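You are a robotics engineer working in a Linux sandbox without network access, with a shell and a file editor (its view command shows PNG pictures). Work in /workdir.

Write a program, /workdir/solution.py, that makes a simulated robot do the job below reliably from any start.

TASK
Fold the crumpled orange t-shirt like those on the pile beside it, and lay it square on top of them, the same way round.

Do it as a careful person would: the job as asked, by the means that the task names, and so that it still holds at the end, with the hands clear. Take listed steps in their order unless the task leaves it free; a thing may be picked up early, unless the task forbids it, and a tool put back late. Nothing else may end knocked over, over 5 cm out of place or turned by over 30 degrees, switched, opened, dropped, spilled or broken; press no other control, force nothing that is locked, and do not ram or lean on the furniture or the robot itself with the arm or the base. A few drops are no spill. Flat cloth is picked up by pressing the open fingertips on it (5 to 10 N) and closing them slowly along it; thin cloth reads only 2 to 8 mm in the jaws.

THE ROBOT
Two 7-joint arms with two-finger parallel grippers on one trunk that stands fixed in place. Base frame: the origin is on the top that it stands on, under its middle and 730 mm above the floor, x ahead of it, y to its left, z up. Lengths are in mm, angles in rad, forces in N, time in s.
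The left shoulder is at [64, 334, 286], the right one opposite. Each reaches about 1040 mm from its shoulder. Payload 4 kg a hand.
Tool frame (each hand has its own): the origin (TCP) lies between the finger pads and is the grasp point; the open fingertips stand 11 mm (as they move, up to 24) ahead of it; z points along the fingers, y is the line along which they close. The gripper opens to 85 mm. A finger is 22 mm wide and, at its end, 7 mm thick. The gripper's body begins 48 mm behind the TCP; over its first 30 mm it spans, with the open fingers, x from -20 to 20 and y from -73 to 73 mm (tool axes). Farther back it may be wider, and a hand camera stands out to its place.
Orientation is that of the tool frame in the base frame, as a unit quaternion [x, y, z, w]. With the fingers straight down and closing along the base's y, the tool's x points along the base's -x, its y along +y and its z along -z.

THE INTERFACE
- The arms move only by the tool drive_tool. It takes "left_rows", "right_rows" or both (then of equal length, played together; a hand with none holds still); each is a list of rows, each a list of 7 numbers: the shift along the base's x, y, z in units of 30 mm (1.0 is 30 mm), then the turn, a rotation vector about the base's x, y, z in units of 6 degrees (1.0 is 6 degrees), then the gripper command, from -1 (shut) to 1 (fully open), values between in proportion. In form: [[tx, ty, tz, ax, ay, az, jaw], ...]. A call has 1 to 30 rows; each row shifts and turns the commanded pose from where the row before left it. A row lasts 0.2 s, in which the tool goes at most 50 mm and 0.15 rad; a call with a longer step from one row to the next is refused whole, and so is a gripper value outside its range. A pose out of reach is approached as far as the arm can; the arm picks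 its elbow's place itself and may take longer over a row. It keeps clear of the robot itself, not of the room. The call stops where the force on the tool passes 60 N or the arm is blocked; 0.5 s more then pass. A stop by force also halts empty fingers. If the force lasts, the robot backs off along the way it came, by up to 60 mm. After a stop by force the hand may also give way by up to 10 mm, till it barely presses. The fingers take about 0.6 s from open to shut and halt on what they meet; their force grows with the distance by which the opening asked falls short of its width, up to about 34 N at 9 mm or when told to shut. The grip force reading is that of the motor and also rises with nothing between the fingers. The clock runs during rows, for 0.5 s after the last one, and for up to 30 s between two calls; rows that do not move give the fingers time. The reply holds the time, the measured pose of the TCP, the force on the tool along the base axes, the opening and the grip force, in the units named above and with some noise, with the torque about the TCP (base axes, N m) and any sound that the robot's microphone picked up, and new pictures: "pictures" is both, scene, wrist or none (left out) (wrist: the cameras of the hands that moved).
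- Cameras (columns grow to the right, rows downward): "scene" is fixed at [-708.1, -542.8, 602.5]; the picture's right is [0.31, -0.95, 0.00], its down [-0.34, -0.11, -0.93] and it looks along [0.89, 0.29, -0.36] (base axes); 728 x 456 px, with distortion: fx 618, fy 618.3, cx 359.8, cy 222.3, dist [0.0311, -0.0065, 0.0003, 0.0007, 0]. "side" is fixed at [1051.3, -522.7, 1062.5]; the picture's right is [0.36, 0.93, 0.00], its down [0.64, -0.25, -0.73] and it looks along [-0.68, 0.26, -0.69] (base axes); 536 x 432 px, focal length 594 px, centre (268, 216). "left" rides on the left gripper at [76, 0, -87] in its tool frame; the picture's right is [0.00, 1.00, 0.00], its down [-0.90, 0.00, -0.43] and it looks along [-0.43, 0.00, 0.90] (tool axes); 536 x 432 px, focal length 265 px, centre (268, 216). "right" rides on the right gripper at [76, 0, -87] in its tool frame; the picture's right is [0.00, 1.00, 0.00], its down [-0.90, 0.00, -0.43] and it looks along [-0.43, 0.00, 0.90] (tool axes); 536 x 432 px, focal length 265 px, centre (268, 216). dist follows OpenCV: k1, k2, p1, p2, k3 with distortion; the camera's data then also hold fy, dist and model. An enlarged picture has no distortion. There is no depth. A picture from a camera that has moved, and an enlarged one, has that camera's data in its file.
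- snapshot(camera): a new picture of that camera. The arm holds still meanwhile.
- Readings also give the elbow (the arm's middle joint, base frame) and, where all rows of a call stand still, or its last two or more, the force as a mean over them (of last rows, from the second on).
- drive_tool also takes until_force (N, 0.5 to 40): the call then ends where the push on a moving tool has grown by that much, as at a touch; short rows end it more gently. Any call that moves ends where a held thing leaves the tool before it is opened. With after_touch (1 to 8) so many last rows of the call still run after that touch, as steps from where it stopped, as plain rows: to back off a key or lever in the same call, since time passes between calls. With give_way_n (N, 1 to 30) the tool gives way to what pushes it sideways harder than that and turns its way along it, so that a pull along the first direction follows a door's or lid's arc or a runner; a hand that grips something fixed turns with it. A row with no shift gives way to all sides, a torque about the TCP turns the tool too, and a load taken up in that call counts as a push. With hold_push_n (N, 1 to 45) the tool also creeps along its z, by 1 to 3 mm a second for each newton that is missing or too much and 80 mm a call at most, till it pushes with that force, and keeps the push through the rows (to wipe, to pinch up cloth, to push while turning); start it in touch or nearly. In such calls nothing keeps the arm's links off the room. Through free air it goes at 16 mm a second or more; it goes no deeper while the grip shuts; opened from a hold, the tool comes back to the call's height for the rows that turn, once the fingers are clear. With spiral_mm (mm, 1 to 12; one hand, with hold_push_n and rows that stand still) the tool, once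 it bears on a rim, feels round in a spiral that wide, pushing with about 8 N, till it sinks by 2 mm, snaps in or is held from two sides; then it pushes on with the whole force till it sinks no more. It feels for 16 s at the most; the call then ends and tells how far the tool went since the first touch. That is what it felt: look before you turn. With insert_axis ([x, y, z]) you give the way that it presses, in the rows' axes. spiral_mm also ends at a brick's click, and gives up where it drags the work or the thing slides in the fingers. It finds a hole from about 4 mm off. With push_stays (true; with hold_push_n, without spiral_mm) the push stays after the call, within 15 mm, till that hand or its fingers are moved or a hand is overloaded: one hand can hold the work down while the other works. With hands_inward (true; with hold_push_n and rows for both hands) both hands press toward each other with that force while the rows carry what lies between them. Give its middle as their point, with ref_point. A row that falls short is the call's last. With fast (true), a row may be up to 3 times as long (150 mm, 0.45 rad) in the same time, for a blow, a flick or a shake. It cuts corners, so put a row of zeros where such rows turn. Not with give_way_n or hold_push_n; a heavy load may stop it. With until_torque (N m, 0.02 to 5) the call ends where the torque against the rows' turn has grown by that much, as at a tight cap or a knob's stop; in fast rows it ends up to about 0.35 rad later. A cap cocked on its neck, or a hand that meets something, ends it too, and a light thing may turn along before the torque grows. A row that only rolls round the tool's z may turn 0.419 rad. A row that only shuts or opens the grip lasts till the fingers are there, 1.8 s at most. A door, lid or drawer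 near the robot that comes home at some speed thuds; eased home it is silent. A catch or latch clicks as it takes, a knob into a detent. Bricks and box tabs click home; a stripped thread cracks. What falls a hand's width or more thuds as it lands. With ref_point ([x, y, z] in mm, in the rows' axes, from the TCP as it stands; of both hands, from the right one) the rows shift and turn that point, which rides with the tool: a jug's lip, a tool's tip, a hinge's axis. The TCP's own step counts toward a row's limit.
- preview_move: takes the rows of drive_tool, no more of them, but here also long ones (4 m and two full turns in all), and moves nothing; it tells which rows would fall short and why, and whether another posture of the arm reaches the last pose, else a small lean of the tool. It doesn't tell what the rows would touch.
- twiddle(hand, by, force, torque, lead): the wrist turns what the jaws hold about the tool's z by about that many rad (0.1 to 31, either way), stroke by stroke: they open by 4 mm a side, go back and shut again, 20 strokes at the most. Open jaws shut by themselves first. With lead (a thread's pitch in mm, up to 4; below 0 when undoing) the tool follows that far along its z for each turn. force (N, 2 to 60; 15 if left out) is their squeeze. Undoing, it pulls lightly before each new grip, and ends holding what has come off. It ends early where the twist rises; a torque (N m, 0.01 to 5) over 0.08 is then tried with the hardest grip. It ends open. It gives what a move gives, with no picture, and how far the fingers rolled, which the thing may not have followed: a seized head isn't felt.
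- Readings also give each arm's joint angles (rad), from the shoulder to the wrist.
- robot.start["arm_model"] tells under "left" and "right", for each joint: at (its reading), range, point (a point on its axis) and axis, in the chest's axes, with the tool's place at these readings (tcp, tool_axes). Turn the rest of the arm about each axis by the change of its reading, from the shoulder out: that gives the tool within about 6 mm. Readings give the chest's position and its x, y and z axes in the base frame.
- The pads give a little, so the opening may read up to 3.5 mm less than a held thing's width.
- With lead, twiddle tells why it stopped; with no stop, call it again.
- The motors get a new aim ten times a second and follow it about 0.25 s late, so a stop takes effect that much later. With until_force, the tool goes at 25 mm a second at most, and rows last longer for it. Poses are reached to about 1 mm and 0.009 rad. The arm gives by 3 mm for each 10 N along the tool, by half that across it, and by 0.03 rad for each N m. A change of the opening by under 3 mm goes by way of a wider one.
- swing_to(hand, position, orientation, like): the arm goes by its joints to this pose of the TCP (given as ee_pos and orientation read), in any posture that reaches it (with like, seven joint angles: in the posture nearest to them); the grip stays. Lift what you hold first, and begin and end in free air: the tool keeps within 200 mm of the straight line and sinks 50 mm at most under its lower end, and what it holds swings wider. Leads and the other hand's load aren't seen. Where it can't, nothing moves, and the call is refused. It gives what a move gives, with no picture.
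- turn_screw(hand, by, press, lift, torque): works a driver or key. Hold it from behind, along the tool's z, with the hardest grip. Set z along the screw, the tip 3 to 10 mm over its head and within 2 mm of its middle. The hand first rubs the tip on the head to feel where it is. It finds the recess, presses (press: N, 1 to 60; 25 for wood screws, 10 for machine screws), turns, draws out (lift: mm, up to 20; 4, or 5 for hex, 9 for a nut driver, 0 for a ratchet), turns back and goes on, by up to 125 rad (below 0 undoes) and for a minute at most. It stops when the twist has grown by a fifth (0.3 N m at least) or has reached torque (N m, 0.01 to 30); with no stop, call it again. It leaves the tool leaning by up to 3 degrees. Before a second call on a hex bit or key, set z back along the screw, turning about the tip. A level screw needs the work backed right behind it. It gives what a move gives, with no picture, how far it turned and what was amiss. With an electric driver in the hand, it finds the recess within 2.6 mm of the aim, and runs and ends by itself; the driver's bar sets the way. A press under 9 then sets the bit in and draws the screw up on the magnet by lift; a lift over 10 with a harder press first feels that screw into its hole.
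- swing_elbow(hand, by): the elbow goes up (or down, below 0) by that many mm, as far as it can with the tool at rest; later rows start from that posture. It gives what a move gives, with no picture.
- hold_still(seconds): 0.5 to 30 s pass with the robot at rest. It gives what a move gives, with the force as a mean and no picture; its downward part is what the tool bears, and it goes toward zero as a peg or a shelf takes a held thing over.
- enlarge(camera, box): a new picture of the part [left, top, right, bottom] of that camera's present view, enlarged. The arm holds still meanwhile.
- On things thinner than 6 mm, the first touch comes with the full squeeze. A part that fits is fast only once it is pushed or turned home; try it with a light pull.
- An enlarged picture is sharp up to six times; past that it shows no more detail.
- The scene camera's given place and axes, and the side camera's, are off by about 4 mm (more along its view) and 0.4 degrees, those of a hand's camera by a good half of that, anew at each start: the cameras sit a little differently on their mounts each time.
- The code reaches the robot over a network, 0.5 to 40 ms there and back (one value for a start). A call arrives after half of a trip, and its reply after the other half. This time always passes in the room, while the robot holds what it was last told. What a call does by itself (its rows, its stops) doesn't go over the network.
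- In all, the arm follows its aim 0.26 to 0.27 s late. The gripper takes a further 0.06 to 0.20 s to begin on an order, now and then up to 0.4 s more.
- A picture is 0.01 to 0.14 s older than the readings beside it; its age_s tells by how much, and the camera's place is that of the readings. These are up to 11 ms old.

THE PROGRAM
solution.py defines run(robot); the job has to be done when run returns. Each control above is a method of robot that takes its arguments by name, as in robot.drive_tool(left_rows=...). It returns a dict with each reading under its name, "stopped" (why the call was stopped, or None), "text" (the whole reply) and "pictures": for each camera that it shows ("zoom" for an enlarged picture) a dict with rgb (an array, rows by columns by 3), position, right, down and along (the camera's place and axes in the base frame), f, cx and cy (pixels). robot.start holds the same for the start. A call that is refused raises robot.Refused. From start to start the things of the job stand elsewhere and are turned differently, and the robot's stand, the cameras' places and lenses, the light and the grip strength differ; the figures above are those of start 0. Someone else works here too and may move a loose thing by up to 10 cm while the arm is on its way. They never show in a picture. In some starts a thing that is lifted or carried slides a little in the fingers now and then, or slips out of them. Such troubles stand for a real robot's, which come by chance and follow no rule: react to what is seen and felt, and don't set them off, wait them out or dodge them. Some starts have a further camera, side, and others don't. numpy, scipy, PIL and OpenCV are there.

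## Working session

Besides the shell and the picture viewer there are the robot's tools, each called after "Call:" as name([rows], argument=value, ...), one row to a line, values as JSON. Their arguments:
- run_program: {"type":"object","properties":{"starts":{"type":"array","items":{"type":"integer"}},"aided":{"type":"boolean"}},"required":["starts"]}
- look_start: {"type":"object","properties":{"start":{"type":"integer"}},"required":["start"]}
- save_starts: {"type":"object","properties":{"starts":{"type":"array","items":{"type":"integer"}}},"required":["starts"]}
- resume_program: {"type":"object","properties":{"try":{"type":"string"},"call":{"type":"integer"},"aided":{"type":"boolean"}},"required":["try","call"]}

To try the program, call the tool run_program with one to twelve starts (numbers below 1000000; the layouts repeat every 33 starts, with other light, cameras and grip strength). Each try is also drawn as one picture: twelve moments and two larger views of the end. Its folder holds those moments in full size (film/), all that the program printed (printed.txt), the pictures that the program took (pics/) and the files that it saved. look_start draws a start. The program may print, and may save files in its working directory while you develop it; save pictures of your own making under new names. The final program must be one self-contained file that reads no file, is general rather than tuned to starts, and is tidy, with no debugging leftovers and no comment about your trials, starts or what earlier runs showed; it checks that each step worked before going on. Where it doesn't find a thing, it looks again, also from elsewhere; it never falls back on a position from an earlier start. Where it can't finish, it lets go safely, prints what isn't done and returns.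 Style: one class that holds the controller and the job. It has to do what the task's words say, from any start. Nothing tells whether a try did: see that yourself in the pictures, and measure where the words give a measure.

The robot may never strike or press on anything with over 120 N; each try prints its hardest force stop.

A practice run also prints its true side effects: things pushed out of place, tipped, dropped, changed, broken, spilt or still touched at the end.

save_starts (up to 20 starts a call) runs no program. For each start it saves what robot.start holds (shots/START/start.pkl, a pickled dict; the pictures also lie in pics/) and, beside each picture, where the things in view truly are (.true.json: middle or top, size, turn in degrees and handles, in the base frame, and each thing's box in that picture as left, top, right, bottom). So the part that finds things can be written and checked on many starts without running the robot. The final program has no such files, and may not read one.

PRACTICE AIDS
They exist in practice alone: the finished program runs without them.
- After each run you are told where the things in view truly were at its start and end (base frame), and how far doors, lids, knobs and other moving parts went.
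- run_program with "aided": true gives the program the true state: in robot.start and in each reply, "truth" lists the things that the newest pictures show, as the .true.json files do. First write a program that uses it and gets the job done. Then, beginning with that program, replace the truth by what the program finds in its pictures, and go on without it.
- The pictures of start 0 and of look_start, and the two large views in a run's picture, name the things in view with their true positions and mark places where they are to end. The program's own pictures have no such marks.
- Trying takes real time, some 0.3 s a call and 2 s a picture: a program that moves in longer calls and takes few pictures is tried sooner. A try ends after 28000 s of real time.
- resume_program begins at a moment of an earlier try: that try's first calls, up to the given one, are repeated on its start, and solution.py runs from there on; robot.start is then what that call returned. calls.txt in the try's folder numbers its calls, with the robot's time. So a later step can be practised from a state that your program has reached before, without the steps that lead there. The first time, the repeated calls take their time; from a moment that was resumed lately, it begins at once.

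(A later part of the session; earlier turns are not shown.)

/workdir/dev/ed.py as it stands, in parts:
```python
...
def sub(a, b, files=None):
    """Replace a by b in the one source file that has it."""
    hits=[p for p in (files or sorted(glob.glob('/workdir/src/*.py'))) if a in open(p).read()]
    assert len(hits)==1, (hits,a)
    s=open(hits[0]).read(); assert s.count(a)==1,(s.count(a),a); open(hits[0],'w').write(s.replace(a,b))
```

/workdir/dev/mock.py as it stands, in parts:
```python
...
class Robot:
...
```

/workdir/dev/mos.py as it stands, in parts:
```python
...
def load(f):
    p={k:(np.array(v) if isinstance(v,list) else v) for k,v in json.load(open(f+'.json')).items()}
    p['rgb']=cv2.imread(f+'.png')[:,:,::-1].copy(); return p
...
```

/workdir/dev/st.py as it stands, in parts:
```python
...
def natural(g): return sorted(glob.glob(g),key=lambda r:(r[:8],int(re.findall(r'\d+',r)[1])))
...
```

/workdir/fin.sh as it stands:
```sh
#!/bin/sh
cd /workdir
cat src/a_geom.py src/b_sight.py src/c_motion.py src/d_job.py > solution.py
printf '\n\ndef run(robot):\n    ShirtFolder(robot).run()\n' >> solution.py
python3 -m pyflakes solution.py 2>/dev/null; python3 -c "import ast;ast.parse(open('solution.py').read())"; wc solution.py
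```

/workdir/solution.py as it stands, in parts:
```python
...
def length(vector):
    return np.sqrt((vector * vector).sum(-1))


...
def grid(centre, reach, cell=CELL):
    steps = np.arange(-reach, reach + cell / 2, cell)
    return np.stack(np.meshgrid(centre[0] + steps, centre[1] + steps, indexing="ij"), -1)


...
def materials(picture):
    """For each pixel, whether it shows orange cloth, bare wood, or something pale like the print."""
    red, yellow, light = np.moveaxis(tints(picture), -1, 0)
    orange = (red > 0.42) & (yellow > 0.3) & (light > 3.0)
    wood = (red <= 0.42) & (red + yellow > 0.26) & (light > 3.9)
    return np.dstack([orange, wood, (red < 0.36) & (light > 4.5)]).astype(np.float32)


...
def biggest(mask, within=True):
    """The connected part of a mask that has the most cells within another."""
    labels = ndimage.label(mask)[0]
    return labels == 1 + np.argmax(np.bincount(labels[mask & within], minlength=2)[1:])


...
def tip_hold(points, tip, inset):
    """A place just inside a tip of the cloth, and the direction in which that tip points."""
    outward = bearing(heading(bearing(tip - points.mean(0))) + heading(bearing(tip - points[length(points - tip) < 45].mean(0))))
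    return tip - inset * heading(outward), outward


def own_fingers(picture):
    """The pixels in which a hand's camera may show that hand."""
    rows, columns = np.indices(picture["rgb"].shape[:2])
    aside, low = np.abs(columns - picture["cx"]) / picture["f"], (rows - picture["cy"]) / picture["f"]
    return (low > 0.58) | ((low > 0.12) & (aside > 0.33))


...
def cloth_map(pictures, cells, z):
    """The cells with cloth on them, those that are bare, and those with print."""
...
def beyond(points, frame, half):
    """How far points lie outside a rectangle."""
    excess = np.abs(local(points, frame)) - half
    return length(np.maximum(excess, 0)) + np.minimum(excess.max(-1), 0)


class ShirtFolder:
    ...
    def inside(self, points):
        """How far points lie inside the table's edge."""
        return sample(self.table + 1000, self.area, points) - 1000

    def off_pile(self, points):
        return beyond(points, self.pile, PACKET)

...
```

View /workdir/dev/o2.png

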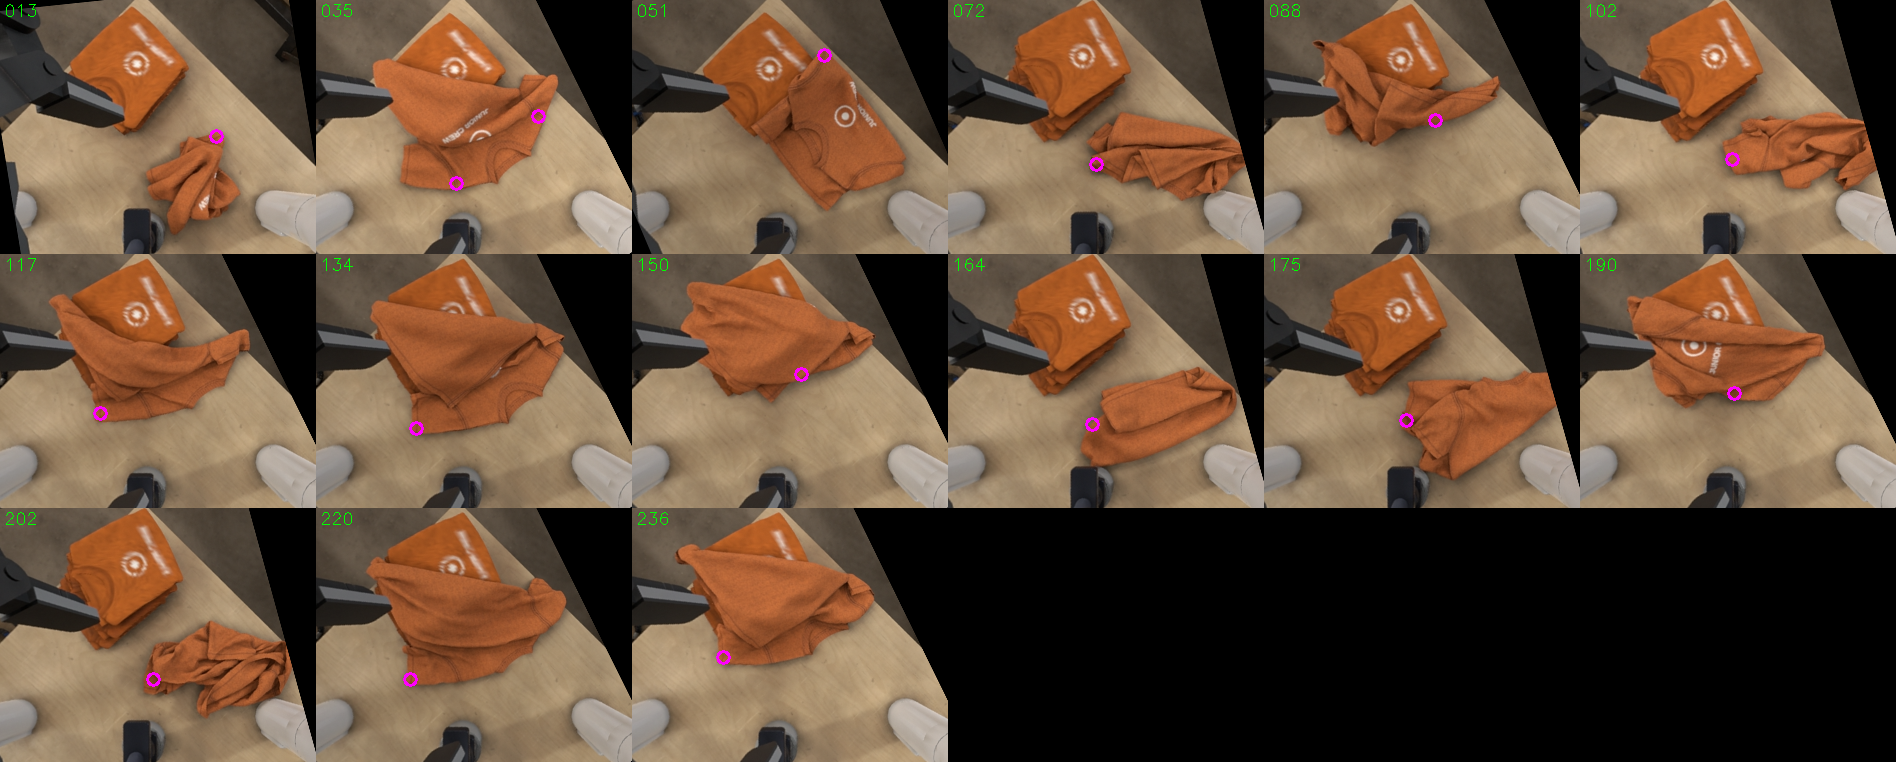

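```bash
cd /workdir; cat dev/ed.py; python3 - <<'EOF'
import sys; sys.path.insert(0,'dev')
from ed import sub
sub("""            away = length(points - middle) + 3 * np.minimum(self.inside(points) - 10, 0)
""","""            away = length(points - middle) + 3 * np.minimum(self.inside(points) - 10, 0) + 6 * np.minimum(self.off_pile(points) - 85, 0)
""")
sub("""        \"\"\"Take the shirt by a sleeve or a corner that is known, else by the tip that sticks out most, away from the print.
""","""        \"\"\"Take the shirt by a sleeve or a corner that is known, else by the tip that sticks out most, away from print and pile.
""")
sub("(length(cells[printed] - frame[:2]) < 130).sum() > 40","(length(cells[printed] - frame[:2]) < 130).sum() > 15")
EOF
./fin.sh; diff solution.py runs/031_start403/solution.py
cat > dev/pk.py <<'EOF'
"""pk.py RUNGLOB: how far off the pile the first hold lies, by the old rule and the new."""
import sys,glob,re; sys.path.insert(0,'dev')
import numpy as np,cv2,importlib.util
from scipy import ndimage
from st import natural,sheet
from mos import load,ortho
spec=importlib.util.spec_from_file_location('S','/workdir/solution.py'); S=importlib.util.module_from_spec(spec); spec.loader.exec_module(S)
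import mock
for run in [r for g in sys.argv[1].split(',') for r in natural('runs/'+g)]:
    n=int(re.findall(r'\d+',run)[1]); r=mock.Robot(n%33,S,None); pile=np.array([*r.pile,r.pile_yaw])
    groups={}
    for f in sorted(glob.glob(run+'/pics/*.png')):
        if 'left' in f[-10:] or 'right' in f[-10:]: groups.setdefault(f.split('/')[-1].split('_')[0],[]).append(f)
    out=[]
    for k in sorted(groups,key=int)[5:]:
        ps=[load(f[:-4]) for f in groups[k]]; z=[p['position'][2] for p in ps]
        if not (max(z)>600 and 440<min(z)<560): continue
        p=ps[int(np.argmin(z))]; p['materials']=S.materials(p)*~S.own_fingers(p)[...,None]
        e=np.array(p['position']); a=np.array(p['along']); c=(e-a*e[2]/a[2])[:2]
        cells=S.grid(c,420); cloth,bare,printed=S.cloth_map([p],cells,6.)
        for h in np.linspace(6,60,3): cloth&=S.beyond(cells+(e[:2]-cells)*(h-6)/(e[2]-6),pile,S.PACKET)>14
        cloth=S.biggest(cloth)
        if cloth.sum()<1500: continue
        off=lambda q:S.beyond(q,pile,S.PACKET)
        pts=cells[cloth&(off(cells)>30)]; away=S.length(pts-cells[cloth].mean(0))
        a=S.tip_hold(cells[cloth],pts[np.argmax(away)],16.)[0]; b=S.tip_hold(cells[cloth],pts[np.argmax(away+6*np.minimum(off(pts)-85,0))],16.)[0]
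        out.append((k,int(off(pts).min()),int(off(a)),int(off(b))))
        if n!=222: break
    print(run[5:],n%33,out,flush=True)
EOF
python3 dev/pk.py '022_*,030_*,031_*'
```

```text
import glob
def sub(a, b, files=None):
    """Replace a by b in the one source file that has it."""
    hits=[p for p in (files or sorted(glob.glob('/workdir/src/*.py'))) if a in open(p).read()]
    assert len(hits)==1, (hits,a)
    s=open(hits[0]).read(); assert s.count(a)==1,(s.count(a),a); open(hits[0],'w').write(s.replace(a,b))
 1200  8125 65068 solution.py
1001c1001
<         """Take the shirt by a sleeve or a corner that is known, else by the tip that sticks out most, away from print and pile.
---
>         """Take the shirt by a sleeve or a corner that is known, else by the tip that sticks out most, away from the print.
1013c1013
<             away = length(points - middle) + 3 * np.minimum(self.inside(points) - 10, 0) + 6 * np.minimum(self.off_pile(points) - 85, 0)
---
>             away = length(points - middle) + 3 * np.minimum(self.inside(points) - 10, 0)
1152c1152
<             face = 1 if (length(cells[printed] - frame[:2]) < 130).sum() > 15 else -1
---
>             face = 1 if (length(cells[printed] - frame[:2]) < 130).sum() > 40 else -1
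022_start160 28 [('012', 103, 237, 237)]
022_start161 29 [('012', 105, 274, 274)]
022_start162 30 [('014', 111, 170, 170)]
022_start163 31 [('012', 151, 227, 227)]
022_start164 32 [('013', 136, 223, 223)]
022_start165 0 [('011', 80, 161, 161)]
022_start166 1 [('013', 58, 161, 161)]
022_start167 2 [('014', 54, 143, 143)]
022_start168 3 [('013', 86, 221, 221)]
022_start169 4 [('012', 127, 243, 243)]
022_start170 5 [('012', 142, 311, 311)]
022_start171 6 [('014', 62, 202, 202)]
030_start206 8 [('012', 91, 263, 263)]
030_start207 9 [('013', 120, 171, 171)]
030_start208 10 [('012', 127, 258, 258)]
030_start209 11 [('014', 112, 279, 279)]
030_start210 12 [('012', 36, 142, 142)]
030_start211 13 [('012', 103, 226, 226)]
030_start212 14 [('012', 108, 248, 248)]
030_start213 15 [('011', 122, 198, 198)]
030_start214 16 [('013', 124, 273, 273)]
030_start215 17 [('017', 144, 249, 249)]
030_start216 18 [('012', 104, 242, 242)]
030_start370 7 [('024', 120, 203, 203)]
031_start217 19 [('011', 130, 196, 196)]
031_start218 20 [('013', 106, 205, 205)]
031_start219 21 [('013', 135, 272, 272)]
031_start220 22 [('012', 93, 177, 177)]
031_start221 23 [('012', 49, 188, 188)]
031_start222 24 [('013', 83, 146, 146), ('035', 30, 101, 101), ('051', 30, 34, 296), ('072', 31, 330, 330), ('088', 30, 31, 85), ('102', 30, 43, 336), ('117', 30, 32, 120), ('134', 30, 32, 107), ('150', 30, 29, 105), ('164', 32, 134, 134), ('175', 30, 245, 245), ('190', 30, 33, 109), ('202', 33, 106, 106), ('220', 30, 33, 111), ('236', 30, 32, 83)]
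031_start223 25 [('011', 115, 230, 230)]
031_start224 26 [('014', 124, 195, 195)]
031_start225 27 [('011', 110, 196, 196)]
031_start232 1 [('014', 56, 157, 157)]
031_start234 3 [('012', 81, 216, 216)]
031_start403 7 [('024', 118, 203, 203)]
```

```bash
cd /workdir; mkdir -p old/src032; cp src/* old/src032/; grep -n "log\|truth\|open(" solution.py | head
```

```text
392:    """For each pixel: log red over green, log green over blue, and log green."""
393:    logs = np.log(cv2.GaussianBlur(np.asarray(picture["rgb"], np.float32), (0, 0), 0.7) + 2)
394:    return np.dstack([logs[..., 0] - logs[..., 1], logs[..., 1] - logs[..., 2], logs[..., 1]])
535:            even = ndimage.morphological_gradient(light, 3) < 0.13
```

Call:
run_program(starts=[255,231,248,226,227,228,229,230,233,235,236,237])

```text
start 255: the program ran to its end; ended at 732 s after 252 calls; force stops 3, the hardest at 60 N; side effects: crew tee on the floor; crew pile was pushed out of place; picture: runs/032_start255/film.png
truly, at the start (base frame, mm): orange junior crew t-shirt middle [122.0, -127.0, 26.0], its own corners (two of the hem, then the upper outer ends) [[130.0, -68.0, 6.0], [157.0, -113.0, 2.0], [88.0, -119.0, 1.0], [249.0, -199.0, 7.0]], the middle of its top edge [135.0, -181.0, 2.0], 20% lying open; folded orange t-shirt middle [389.0, 31.0, 52.0], turned 45.0 degrees; folded orange t-shirt middle [389.0, 31.0, 31.0], turned 46.0 degrees; folded orange t-shirt middle [391.0, 38.0, 10.0], turned 44.0 degrees
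truly, at the end (base frame, mm): orange junior crew t-shirt middle [282.0, -542.0, -717.0], its own corners (two of the hem, then the upper outer ends) [[429.0, -742.0, -718.0], [478.0, -583.0, -728.0], [276.0, -289.0, -722.0], [138.0, -682.0, -723.0]], the middle of its top edge [196.0, -457.0, -714.0], 51% lying open
Going on from a new look: stopped in row 4 (right hand): the held thing left the tool; the commanded pose is now the measured one
Going on from a new look: stopped in row 13 (right hand): the force on the tool passed its limit at 60 N (the readings are from after the stop); the commanded pose is now the measured one
Going on from a new look: the shirt is not where it was
Going on from a new look: stopped in row 15 (left hand): the arm was blocked (hand on something outside); the commanded pose is now the measured one
Going on from a new look: stopped in row 15 (left hand): the force on the tool passed its limit at 60 N (the readings are from after the stop); the commanded pose is now the measured one
Going on from a new look: stopped in row 15 (left hand): the arm was blocked (hand on something outside); the commanded pose is now the measured one
Not done: the shirt does not lie folded and square on the pile.

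start 231: the program ran to its end; ended at 137 s after 45 calls; force stops 0; side effects: none; picture: runs/032_start231/film.png
truly, at the start (base frame, mm): orange junior crew t-shirt middle [151.0, -155.0, 26.0], its own corners (two of the hem, then the upper outer ends) [[165.0, -97.0, 6.0], [187.0, -146.0, 2.0], [118.0, -144.0, 1.0], [270.0, -240.0, 7.0]], the middle of its top edge [159.0, -210.0, 2.0], 20% lying open; folded orange t-shirt middle [425.0, -4.0, 52.0], turned 45.0 degrees; folded orange t-shirt middle [424.0, -5.0, 31.0], turned 46.0 degrees; folded orange t-shirt middle [427.0, 3.0, 10.0], turned 44.0 degrees
truly, at the end (base frame, mm): orange junior crew t-shirt middle [435.0, -7.0, 75.0], its own corners (two of the hem, then the upper outer ends) [[331.0, 64.0, 67.0], [392.0, 111.0, 64.0], [464.0, 2.0, 63.0], [458.0, 36.0, 79.0]], the middle of its top edge [344.0, 44.0, 78.0], 30% lying open; folded orange t-shirt middle [425.0, -4.0, 52.0], turned 45.0 degrees; folded orange t-shirt middle [424.0, -5.0, 31.0], turned 46.0 degrees; folded orange t-shirt middle [427.0, 3.0, 10.0], turned 44.0 degrees

start 248: the program ran to its end; ended at 162 s after 45 calls; force stops 0; side effects: none; picture: runs/032_start248/film.png
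truly, at the start (base frame, mm): orange junior crew t-shirt middle [233.0, -340.0, 26.0], its own corners (two of the hem, then the upper outer ends) [[254.0, -284.0, 6.0], [270.0, -336.0, 2.0], [202.0, -324.0, 1.0], [340.0, -440.0, 7.0]], the middle of its top edge [233.0, -395.0, 2.0], 20% lying open; folded orange t-shirt middle [496.0, -75.0, 52.0], turned 45.0 degrees; folded orange t-shirt middle [495.0, -76.0, 31.0], turned 46.0 degrees; folded orange t-shirt middle [498.0, -68.0, 10.0], turned 44.0 degrees
truly, at the end (base frame, mm): orange junior crew t-shirt middle [492.0, -66.0, 76.0], its own corners (two of the hem, then the upper outer ends) [[381.0, -28.0, 65.0], [436.0, -16.0, 64.0], [470.0, -61.0, 63.0], [510.0, -19.0, 71.0]], the middle of its top edge [391.0, -3.0, 68.0], 28% lying open; folded orange t-shirt middle [495.0, -75.0, 52.0], turned 45.0 degrees; folded orange t-shirt middle [495.0, -76.0, 31.0], turned 46.0 degrees; folded orange t-shirt middle [498.0, -68.0, 10.0], turned 44.0 degrees

start 226: the program ran to its end; ended at 121 s after 39 calls; force stops 0; side effects: none; picture: runs/032_start226/film.png
truly, at the start (base frame, mm): orange junior crew t-shirt middle [318.0, -93.0, 26.0], its own corners (two of the hem, then the upper outer ends) [[304.0, -35.0, 6.0], [346.0, -67.0, 2.0], [284.0, -97.0, 1.0], [463.0, -113.0, 7.0]], the middle of its top edge [350.0, -138.0, 2.0], 20% lying open; folded orange t-shirt middle [403.0, 248.0, 52.0], turned 90.0 degrees; folded orange t-shirt middle [403.0, 246.0, 31.0], turned 91.0 degrees; folded orange t-shirt middle [400.0, 254.0, 10.0], turned 89.0 degrees
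truly, at the end (base frame, mm): orange junior crew t-shirt middle [405.0, 247.0, 75.0], its own corners (two of the hem, then the upper outer ends) [[303.0, 207.0, 72.0], [317.0, 253.0, 64.0], [375.0, 214.0, 63.0], [359.0, 288.0, 72.0]], the middle of its top edge [283.0, 243.0, 64.0], 28% lying open; folded orange t-shirt middle [403.0, 248.0, 52.0], turned 90.0 degrees; folded orange t-shirt middle [403.0, 246.0, 31.0], turned 91.0 degrees; folded orange t-shirt middle [400.0, 254.0, 10.0], turned 89.0 degrees

start 227: the program ran to its end; ended at 123 s after 40 calls; force stops 0; side effects: none; picture: runs/032_start227/film.png
truly, at the start (base frame, mm): orange junior crew t-shirt middle [421.0, -409.0, 26.0], its own corners (two of the hem, then the upper outer ends) [[464.0, -367.0, 6.0], [457.0, -420.0, 2.0], [400.0, -381.0, 1.0], [475.0, -544.0, 7.0]], the middle of its top edge [398.0, -459.0, 2.0], 20% lying open; folded orange t-shirt middle [672.0, -181.0, 52.0], turned 45.0 degrees; folded orange t-shirt middle [672.0, -182.0, 31.0], turned 46.0 degrees; folded orange t-shirt middle [674.0, -174.0, 10.0], turned 44.0 degrees
truly, at the end (base frame, mm): orange junior crew t-shirt middle [674.0, -178.0, 74.0], its own corners (two of the hem, then the upper outer ends) [[579.0, -130.0, 64.0], [632.0, -85.0, 64.0], [650.0, -174.0, 63.0], [673.0, -112.0, 78.0]], the middle of its top edge [577.0, -104.0, 59.0], 29% lying open; folded orange t-shirt middle [672.0, -181.0, 52.0], turned 45.0 degrees; folded orange t-shirt middle [672.0, -182.0, 31.0], turned 46.0 degrees; folded orange t-shirt middle [674.0, -174.0, 10.0], turned 44.0 degrees

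start 228: the program ran to its end; ended at 135 s after 42 calls; force stops 0; side effects: none; picture: runs/032_start228/film.png
truly, at the start (base frame, mm): orange junior crew t-shirt middle [224.0, -77.0, 26.0], its own corners (two of the hem, then the upper outer ends) [[186.0, -31.0, 6.0], [238.0, -42.0, 2.0], [194.0, -96.0, 1.0], [363.0, -34.0, 7.0]], the middle of its top edge [272.0, -104.0, 2.0], 21% lying open; folded orange t-shirt middle [303.0, 248.0, 52.0], turned 90.0 degrees; folded orange t-shirt middle [303.0, 246.0, 31.0], turned 91.0 degrees; folded orange t-shirt middle [300.0, 254.0, 10.0], turned 89.0 degrees
truly, at the end (base frame, mm): orange junior crew t-shirt middle [301.0, 243.0, 75.0], its own corners (two of the hem, then the upper outer ends) [[171.0, 175.0, 65.0], [225.0, 227.0, 64.0], [283.0, 226.0, 63.0], [268.0, 284.0, 78.0]], the middle of its top edge [185.0, 235.0, 65.0], 28% lying open; folded orange t-shirt middle [303.0, 248.0, 52.0], turned 90.0 degrees; folded orange t-shirt middle [303.0, 246.0, 31.0], turned 91.0 degrees; folded orange t-shirt middle [300.0, 254.0, 10.0], turned 89.0 degrees

start 229: the program ran to its end; ended at 123 s after 42 calls; force stops 0; side effects: none; picture: runs/032_start229/film.png
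truly, at the start (base frame, mm): orange junior crew t-shirt middle [399.0, -123.0, 26.0], its own corners (two of the hem, then the upper outer ends) [[366.0, -74.0, 6.0], [417.0, -90.0, 2.0], [368.0, -139.0, 1.0], [542.0, -94.0, 7.0]], the middle of its top edge [444.0, -155.0, 2.0], 20% lying open; folded orange t-shirt middle [403.0, 247.0, 52.0], turned 90.0 degrees; folded orange t-shirt middle [403.0, 246.0, 31.0], turned 91.0 degrees; folded orange t-shirt middle [400.0, 254.0, 10.0], turned 89.0 degrees
truly, at the end (base frame, mm): orange junior crew t-shirt middle [402.0, 245.0, 77.0], its own corners (two of the hem, then the upper outer ends) [[291.0, 210.0, 64.0], [306.0, 275.0, 64.0], [377.0, 233.0, 63.0], [385.0, 287.0, 84.0]], the middle of its top edge [285.0, 232.0, 71.0], 27% lying open; folded orange t-shirt middle [403.0, 247.0, 52.0], turned 90.0 degrees; folded orange t-shirt middle [403.0, 246.0, 31.0], turned 91.0 degrees; folded orange t-shirt middle [400.0, 254.0, 10.0], turned 89.0 degrees

start 230: the program ran to its end; ended at 119 s after 40 calls; force stops 0; side effects: none; picture: runs/032_start230/film.png
truly, at the start (base frame, mm): orange junior crew t-shirt middle [365.0, -112.0, 26.0], its own corners (two of the hem, then the upper outer ends) [[334.0, -61.0, 6.0], [384.0, -80.0, 2.0], [333.0, -126.0, 1.0], [509.0, -90.0, 7.0]], the middle of its top edge [408.0, -146.0, 2.0], 21% lying open; folded orange t-shirt middle [403.0, 247.0, 52.0], turned 90.0 degrees; folded orange t-shirt middle [403.0, 246.0, 31.0], turned 91.0 degrees; folded orange t-shirt middle [400.0, 254.0, 10.0], turned 89.0 degrees
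truly, at the end (base frame, mm): orange junior crew t-shirt middle [411.0, 245.0, 74.0], its own corners (two of the hem, then the upper outer ends) [[277.0, 165.0, 64.0], [322.0, 250.0, 64.0], [406.0, 219.0, 63.0], [378.0, 280.0, 74.0]], the middle of its top edge [296.0, 235.0, 68.0], 29% lying open; folded orange t-shirt middle [403.0, 247.0, 52.0], turned 90.0 degrees; folded orange t-shirt middle [403.0, 246.0, 31.0], turned 91.0 degrees; folded orange t-shirt middle [400.0, 254.0, 10.0], turned 89.0 degrees

start 233: the program ran to its end; ended at 134 s after 45 calls; force stops 0; side effects: none; picture: runs/032_start233/film.png
truly, at the start (base frame, mm): orange junior crew t-shirt middle [247.0, -33.0, 26.0], its own corners (two of the hem, then the upper outer ends) [[217.0, 19.0, 6.0], [266.0, 0.0, 2.0], [215.0, -46.0, 1.0], [391.0, -13.0, 7.0]], the middle of its top edge [289.0, -68.0, 2.0], 20% lying open; folded orange t-shirt middle [303.0, 248.0, 52.0], turned 90.0 degrees; folded orange t-shirt middle [303.0, 246.0, 31.0], turned 91.0 degrees; folded orange t-shirt middle [300.0, 254.0, 10.0], turned 89.0 degrees
truly, at the end (base frame, mm): orange junior crew t-shirt middle [304.0, 249.0, 74.0], its own corners (two of the hem, then the upper outer ends) [[185.0, 198.0, 68.0], [220.0, 254.0, 65.0], [290.0, 226.0, 63.0], [264.0, 301.0, 78.0]], the middle of its top edge [183.0, 240.0, 65.0], 29% lying open; folded orange t-shirt middle [303.0, 248.0, 52.0], turned 90.0 degrees; folded orange t-shirt middle [303.0, 246.0, 31.0], turned 91.0 degrees; folded orange t-shirt middle [300.0, 254.0, 10.0], turned 89.0 degrees

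start 235: the program ran to its end; ended at 128 s after 40 calls; force stops 0; side effects: none; picture: runs/032_start235/film.png
truly, at the start (base frame, mm): orange junior crew t-shirt middle [345.0, -109.0, 26.0], its own corners (two of the hem, then the upper outer ends) [[324.0, -54.0, 6.0], [370.0, -81.0, 2.0], [311.0, -118.0, 1.0], [491.0, -113.0, 7.0]], the middle of its top edge [382.0, -151.0, 2.0], 20% lying open; folded orange t-shirt middle [403.0, 248.0, 52.0], turned 90.0 degrees; folded orange t-shirt middle [403.0, 246.0, 31.0], turned 91.0 degrees; folded orange t-shirt middle [400.0, 254.0, 10.0], turned 89.0 degrees
truly, at the end (base frame, mm): orange junior crew t-shirt middle [400.0, 245.0, 76.0], its own corners (two of the hem, then the upper outer ends) [[276.0, 173.0, 72.0], [321.0, 254.0, 64.0], [377.0, 205.0, 63.0], [360.0, 294.0, 79.0]], the middle of its top edge [279.0, 237.0, 63.0], 27% lying open; folded orange t-shirt middle [403.0, 248.0, 52.0], turned 90.0 degrees; folded orange t-shirt middle [403.0, 246.0, 31.0], turned 91.0 degrees; folded orange t-shirt middle [400.0, 254.0, 10.0], turned 89.0 degrees

start 236: the program ran to its end; ended at 126 s after 42 calls; force stops 0; side effects: none; picture: runs/032_start236/film.png
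truly, at the start (base frame, mm): orange junior crew t-shirt middle [359.0, -127.0, 26.0], its own corners (two of the hem, then the upper outer ends) [[360.0, -68.0, 6.0], [392.0, -110.0, 2.0], [324.0, -123.0, 1.0], [493.0, -184.0, 7.0]], the middle of its top edge [378.0, -179.0, 2.0], 20% lying open; folded orange t-shirt middle [403.0, 247.0, 52.0], turned 90.0 degrees; folded orange t-shirt middle [403.0, 246.0, 31.0], turned 91.0 degrees; folded orange t-shirt middle [400.0, 254.0, 10.0], turned 89.0 degrees
truly, at the end (base frame, mm): orange junior crew t-shirt middle [406.0, 245.0, 76.0], its own corners (two of the hem, then the upper outer ends) [[289.0, 200.0, 64.0], [310.0, 252.0, 64.0], [396.0, 207.0, 63.0], [366.0, 282.0, 78.0]], the middle of its top edge [287.0, 248.0, 66.0], 27% lying open; folded orange t-shirt middle [403.0, 247.0, 52.0], turned 90.0 degrees; folded orange t-shirt middle [403.0, 246.0, 31.0], turned 91.0 degrees; folded orange t-shirt middle [400.0, 254.0, 10.0], turned 89.0 degrees

start 237: the program ran to its end; ended at 132 s after 45 calls; force stops 0; side effects: none; picture: runs/032_start237/film.png
truly, at the start (base frame, mm): orange junior crew t-shirt middle [232.0, -45.0, 26.0], its own corners (two of the hem, then the upper outer ends) [[220.0, 13.0, 6.0], [261.0, -21.0, 2.0], [198.0, -48.0, 1.0], [376.0, -71.0, 7.0]], the middle of its top edge [262.0, -91.0, 2.0], 20% lying open; folded orange t-shirt middle [303.0, 248.0, 52.0], turned 90.0 degrees; folded orange t-shirt middle [303.0, 246.0, 31.0], turned 91.0 degrees; folded orange t-shirt middle [300.0, 254.0, 10.0], turned 89.0 degrees
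truly, at the end (base frame, mm): orange junior crew t-shirt middle [313.0, 238.0, 75.0], its own corners (two of the hem, then the upper outer ends) [[192.0, 195.0, 64.0], [221.0, 248.0, 64.0], [299.0, 213.0, 63.0], [283.0, 287.0, 77.0]], the middle of its top edge [196.0, 231.0, 68.0], 27% lying open; folded orange t-shirt middle [303.0, 248.0, 52.0], turned 90.0 degrees; folded orange t-shirt middle [303.0, 246.0, 31.0], turned 91.0 degrees; folded orange t-shirt middle [300.0, 254.0, 10.0], turned 89.0 degrees
```

```bash
cd /workdir; python3 dev/chain.py runs/032_start255; cp dev/o.png dev/o2.png; python3 dev/end.py '032_*'; cp dev/o.png dev/o1.png
```

```text
(no output)
```

View /workdir/dev/o1.png

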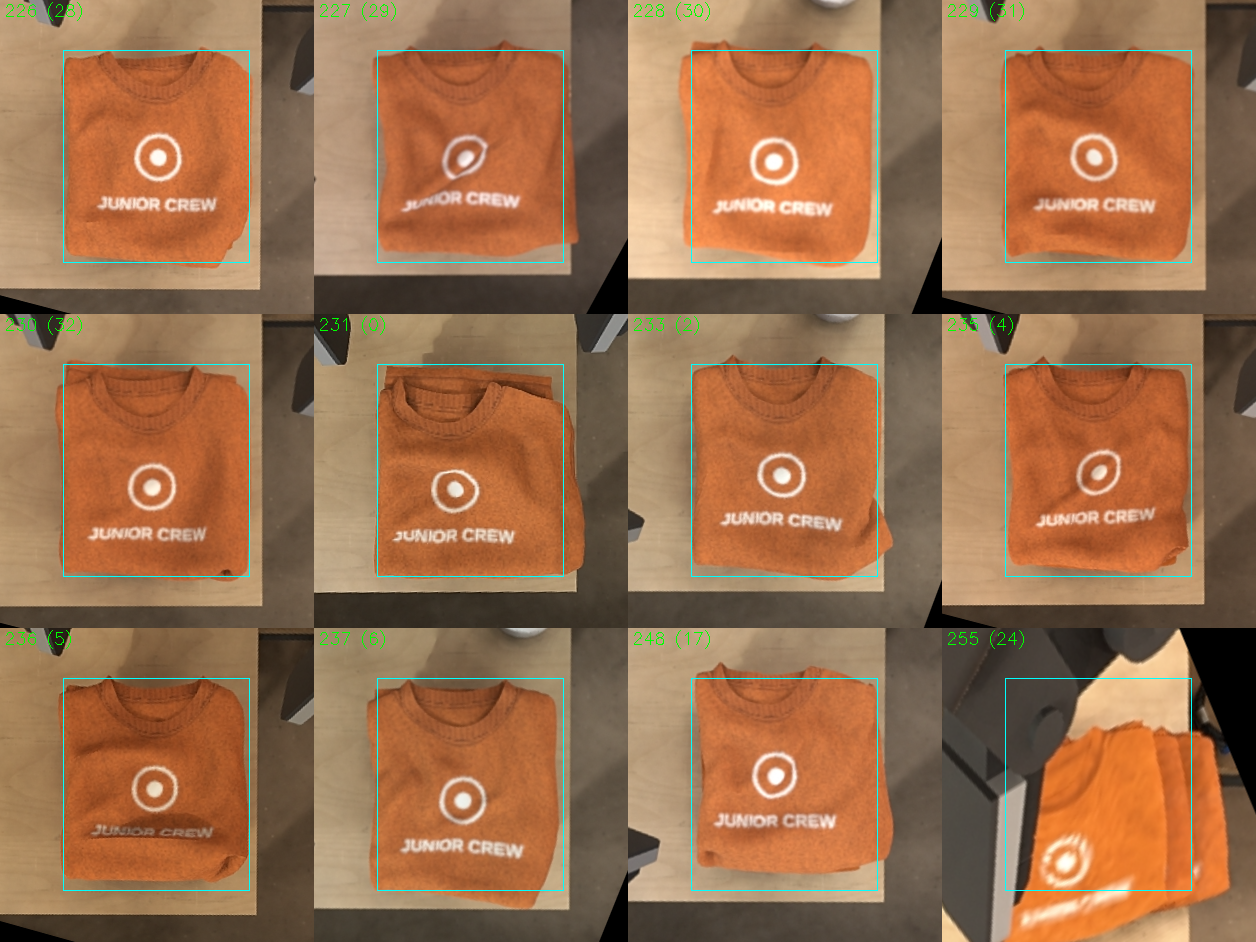

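View /workdir/dev/o2.png

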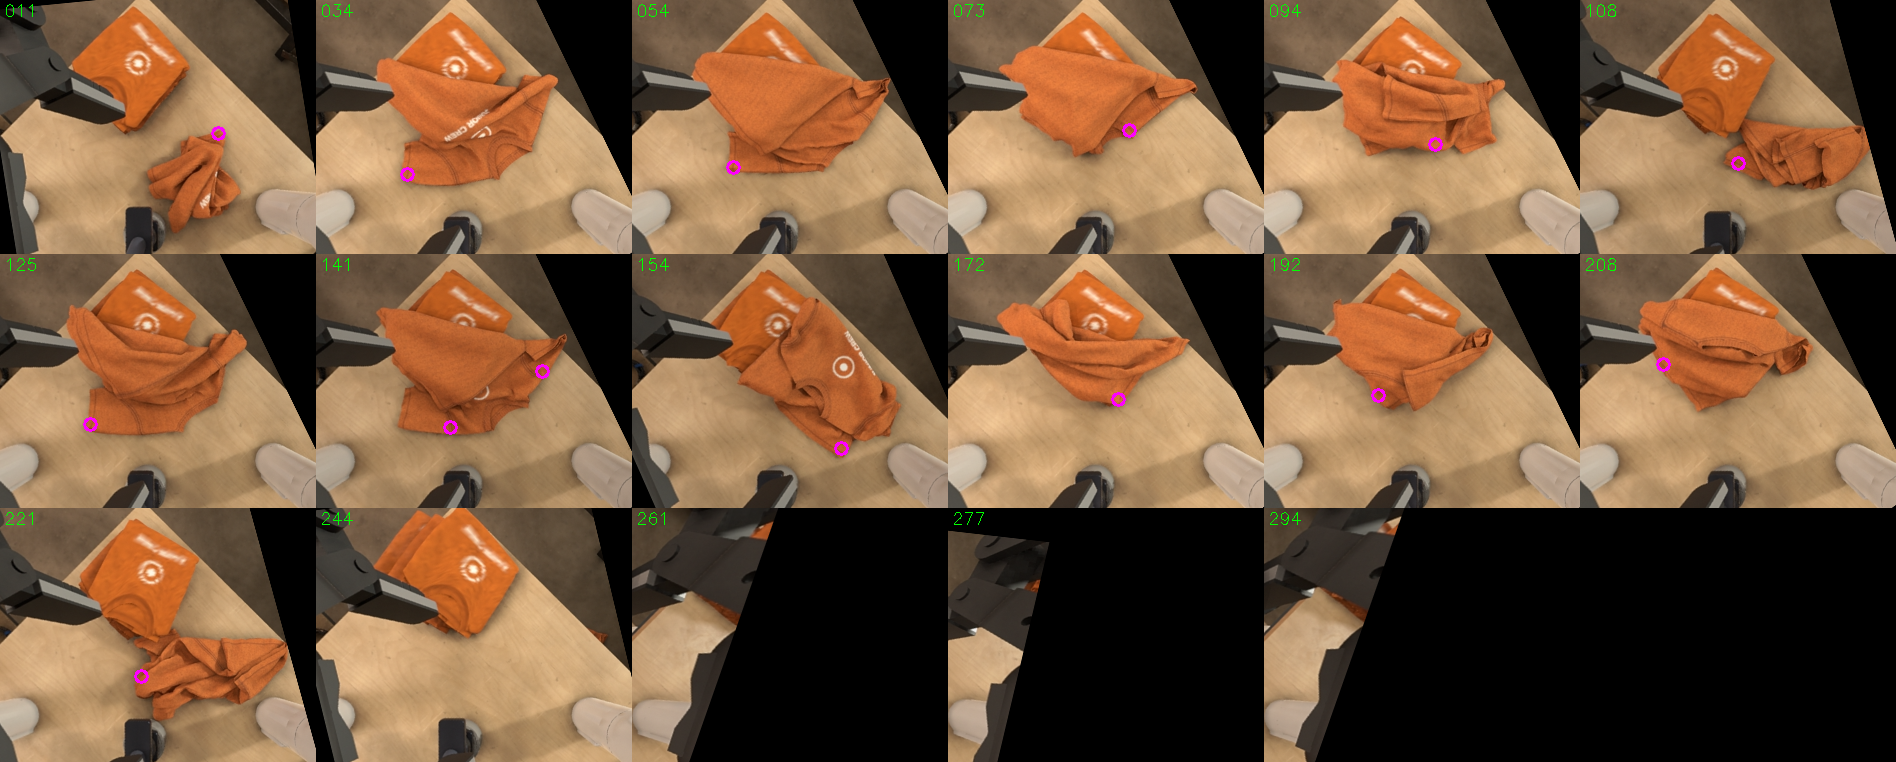

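View /workdir/runs/032_start255/film.png

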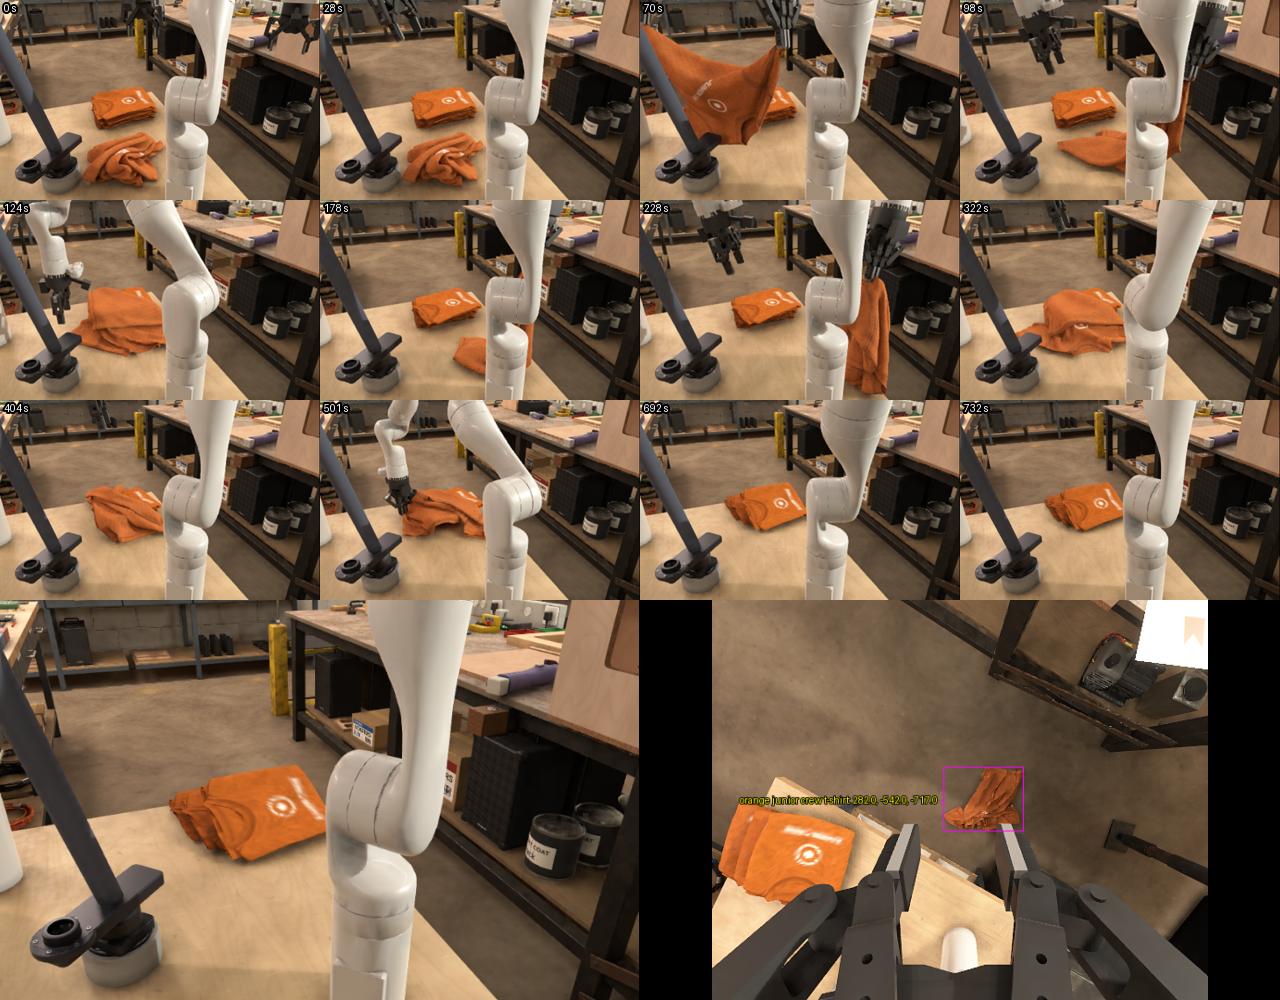

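```bash
cd /workdir; cmp solution.py runs/032_start237/solution.py && echo "identical to the tried version"; grep -n "^import\|^from\|^class \|^def run" solution.py; grep -nic "truth\|pickle\|\.save\|imwrite\|start [0-9]\|trial" solution.py; grep -n "print(" solution.py
```

```text
identical to the tried version
2:import contextlib
3:import itertools
5:import cv2
6:import numpy as np
7:from scipy import ndimage, optimize
8:from scipy.spatial.transform import Rotation
562:class ShirtFolder:
1199:def run(robot):
0
465:def find_print(cells, printed):
844:            frame, match = find_print(cells, printed)
1142:        frame, match = find_print(cells, printed)
1190:                print("Going on from a new look:", trouble)
1196:        print("Not done: the shirt does not lie folded and square on the pile.")
```

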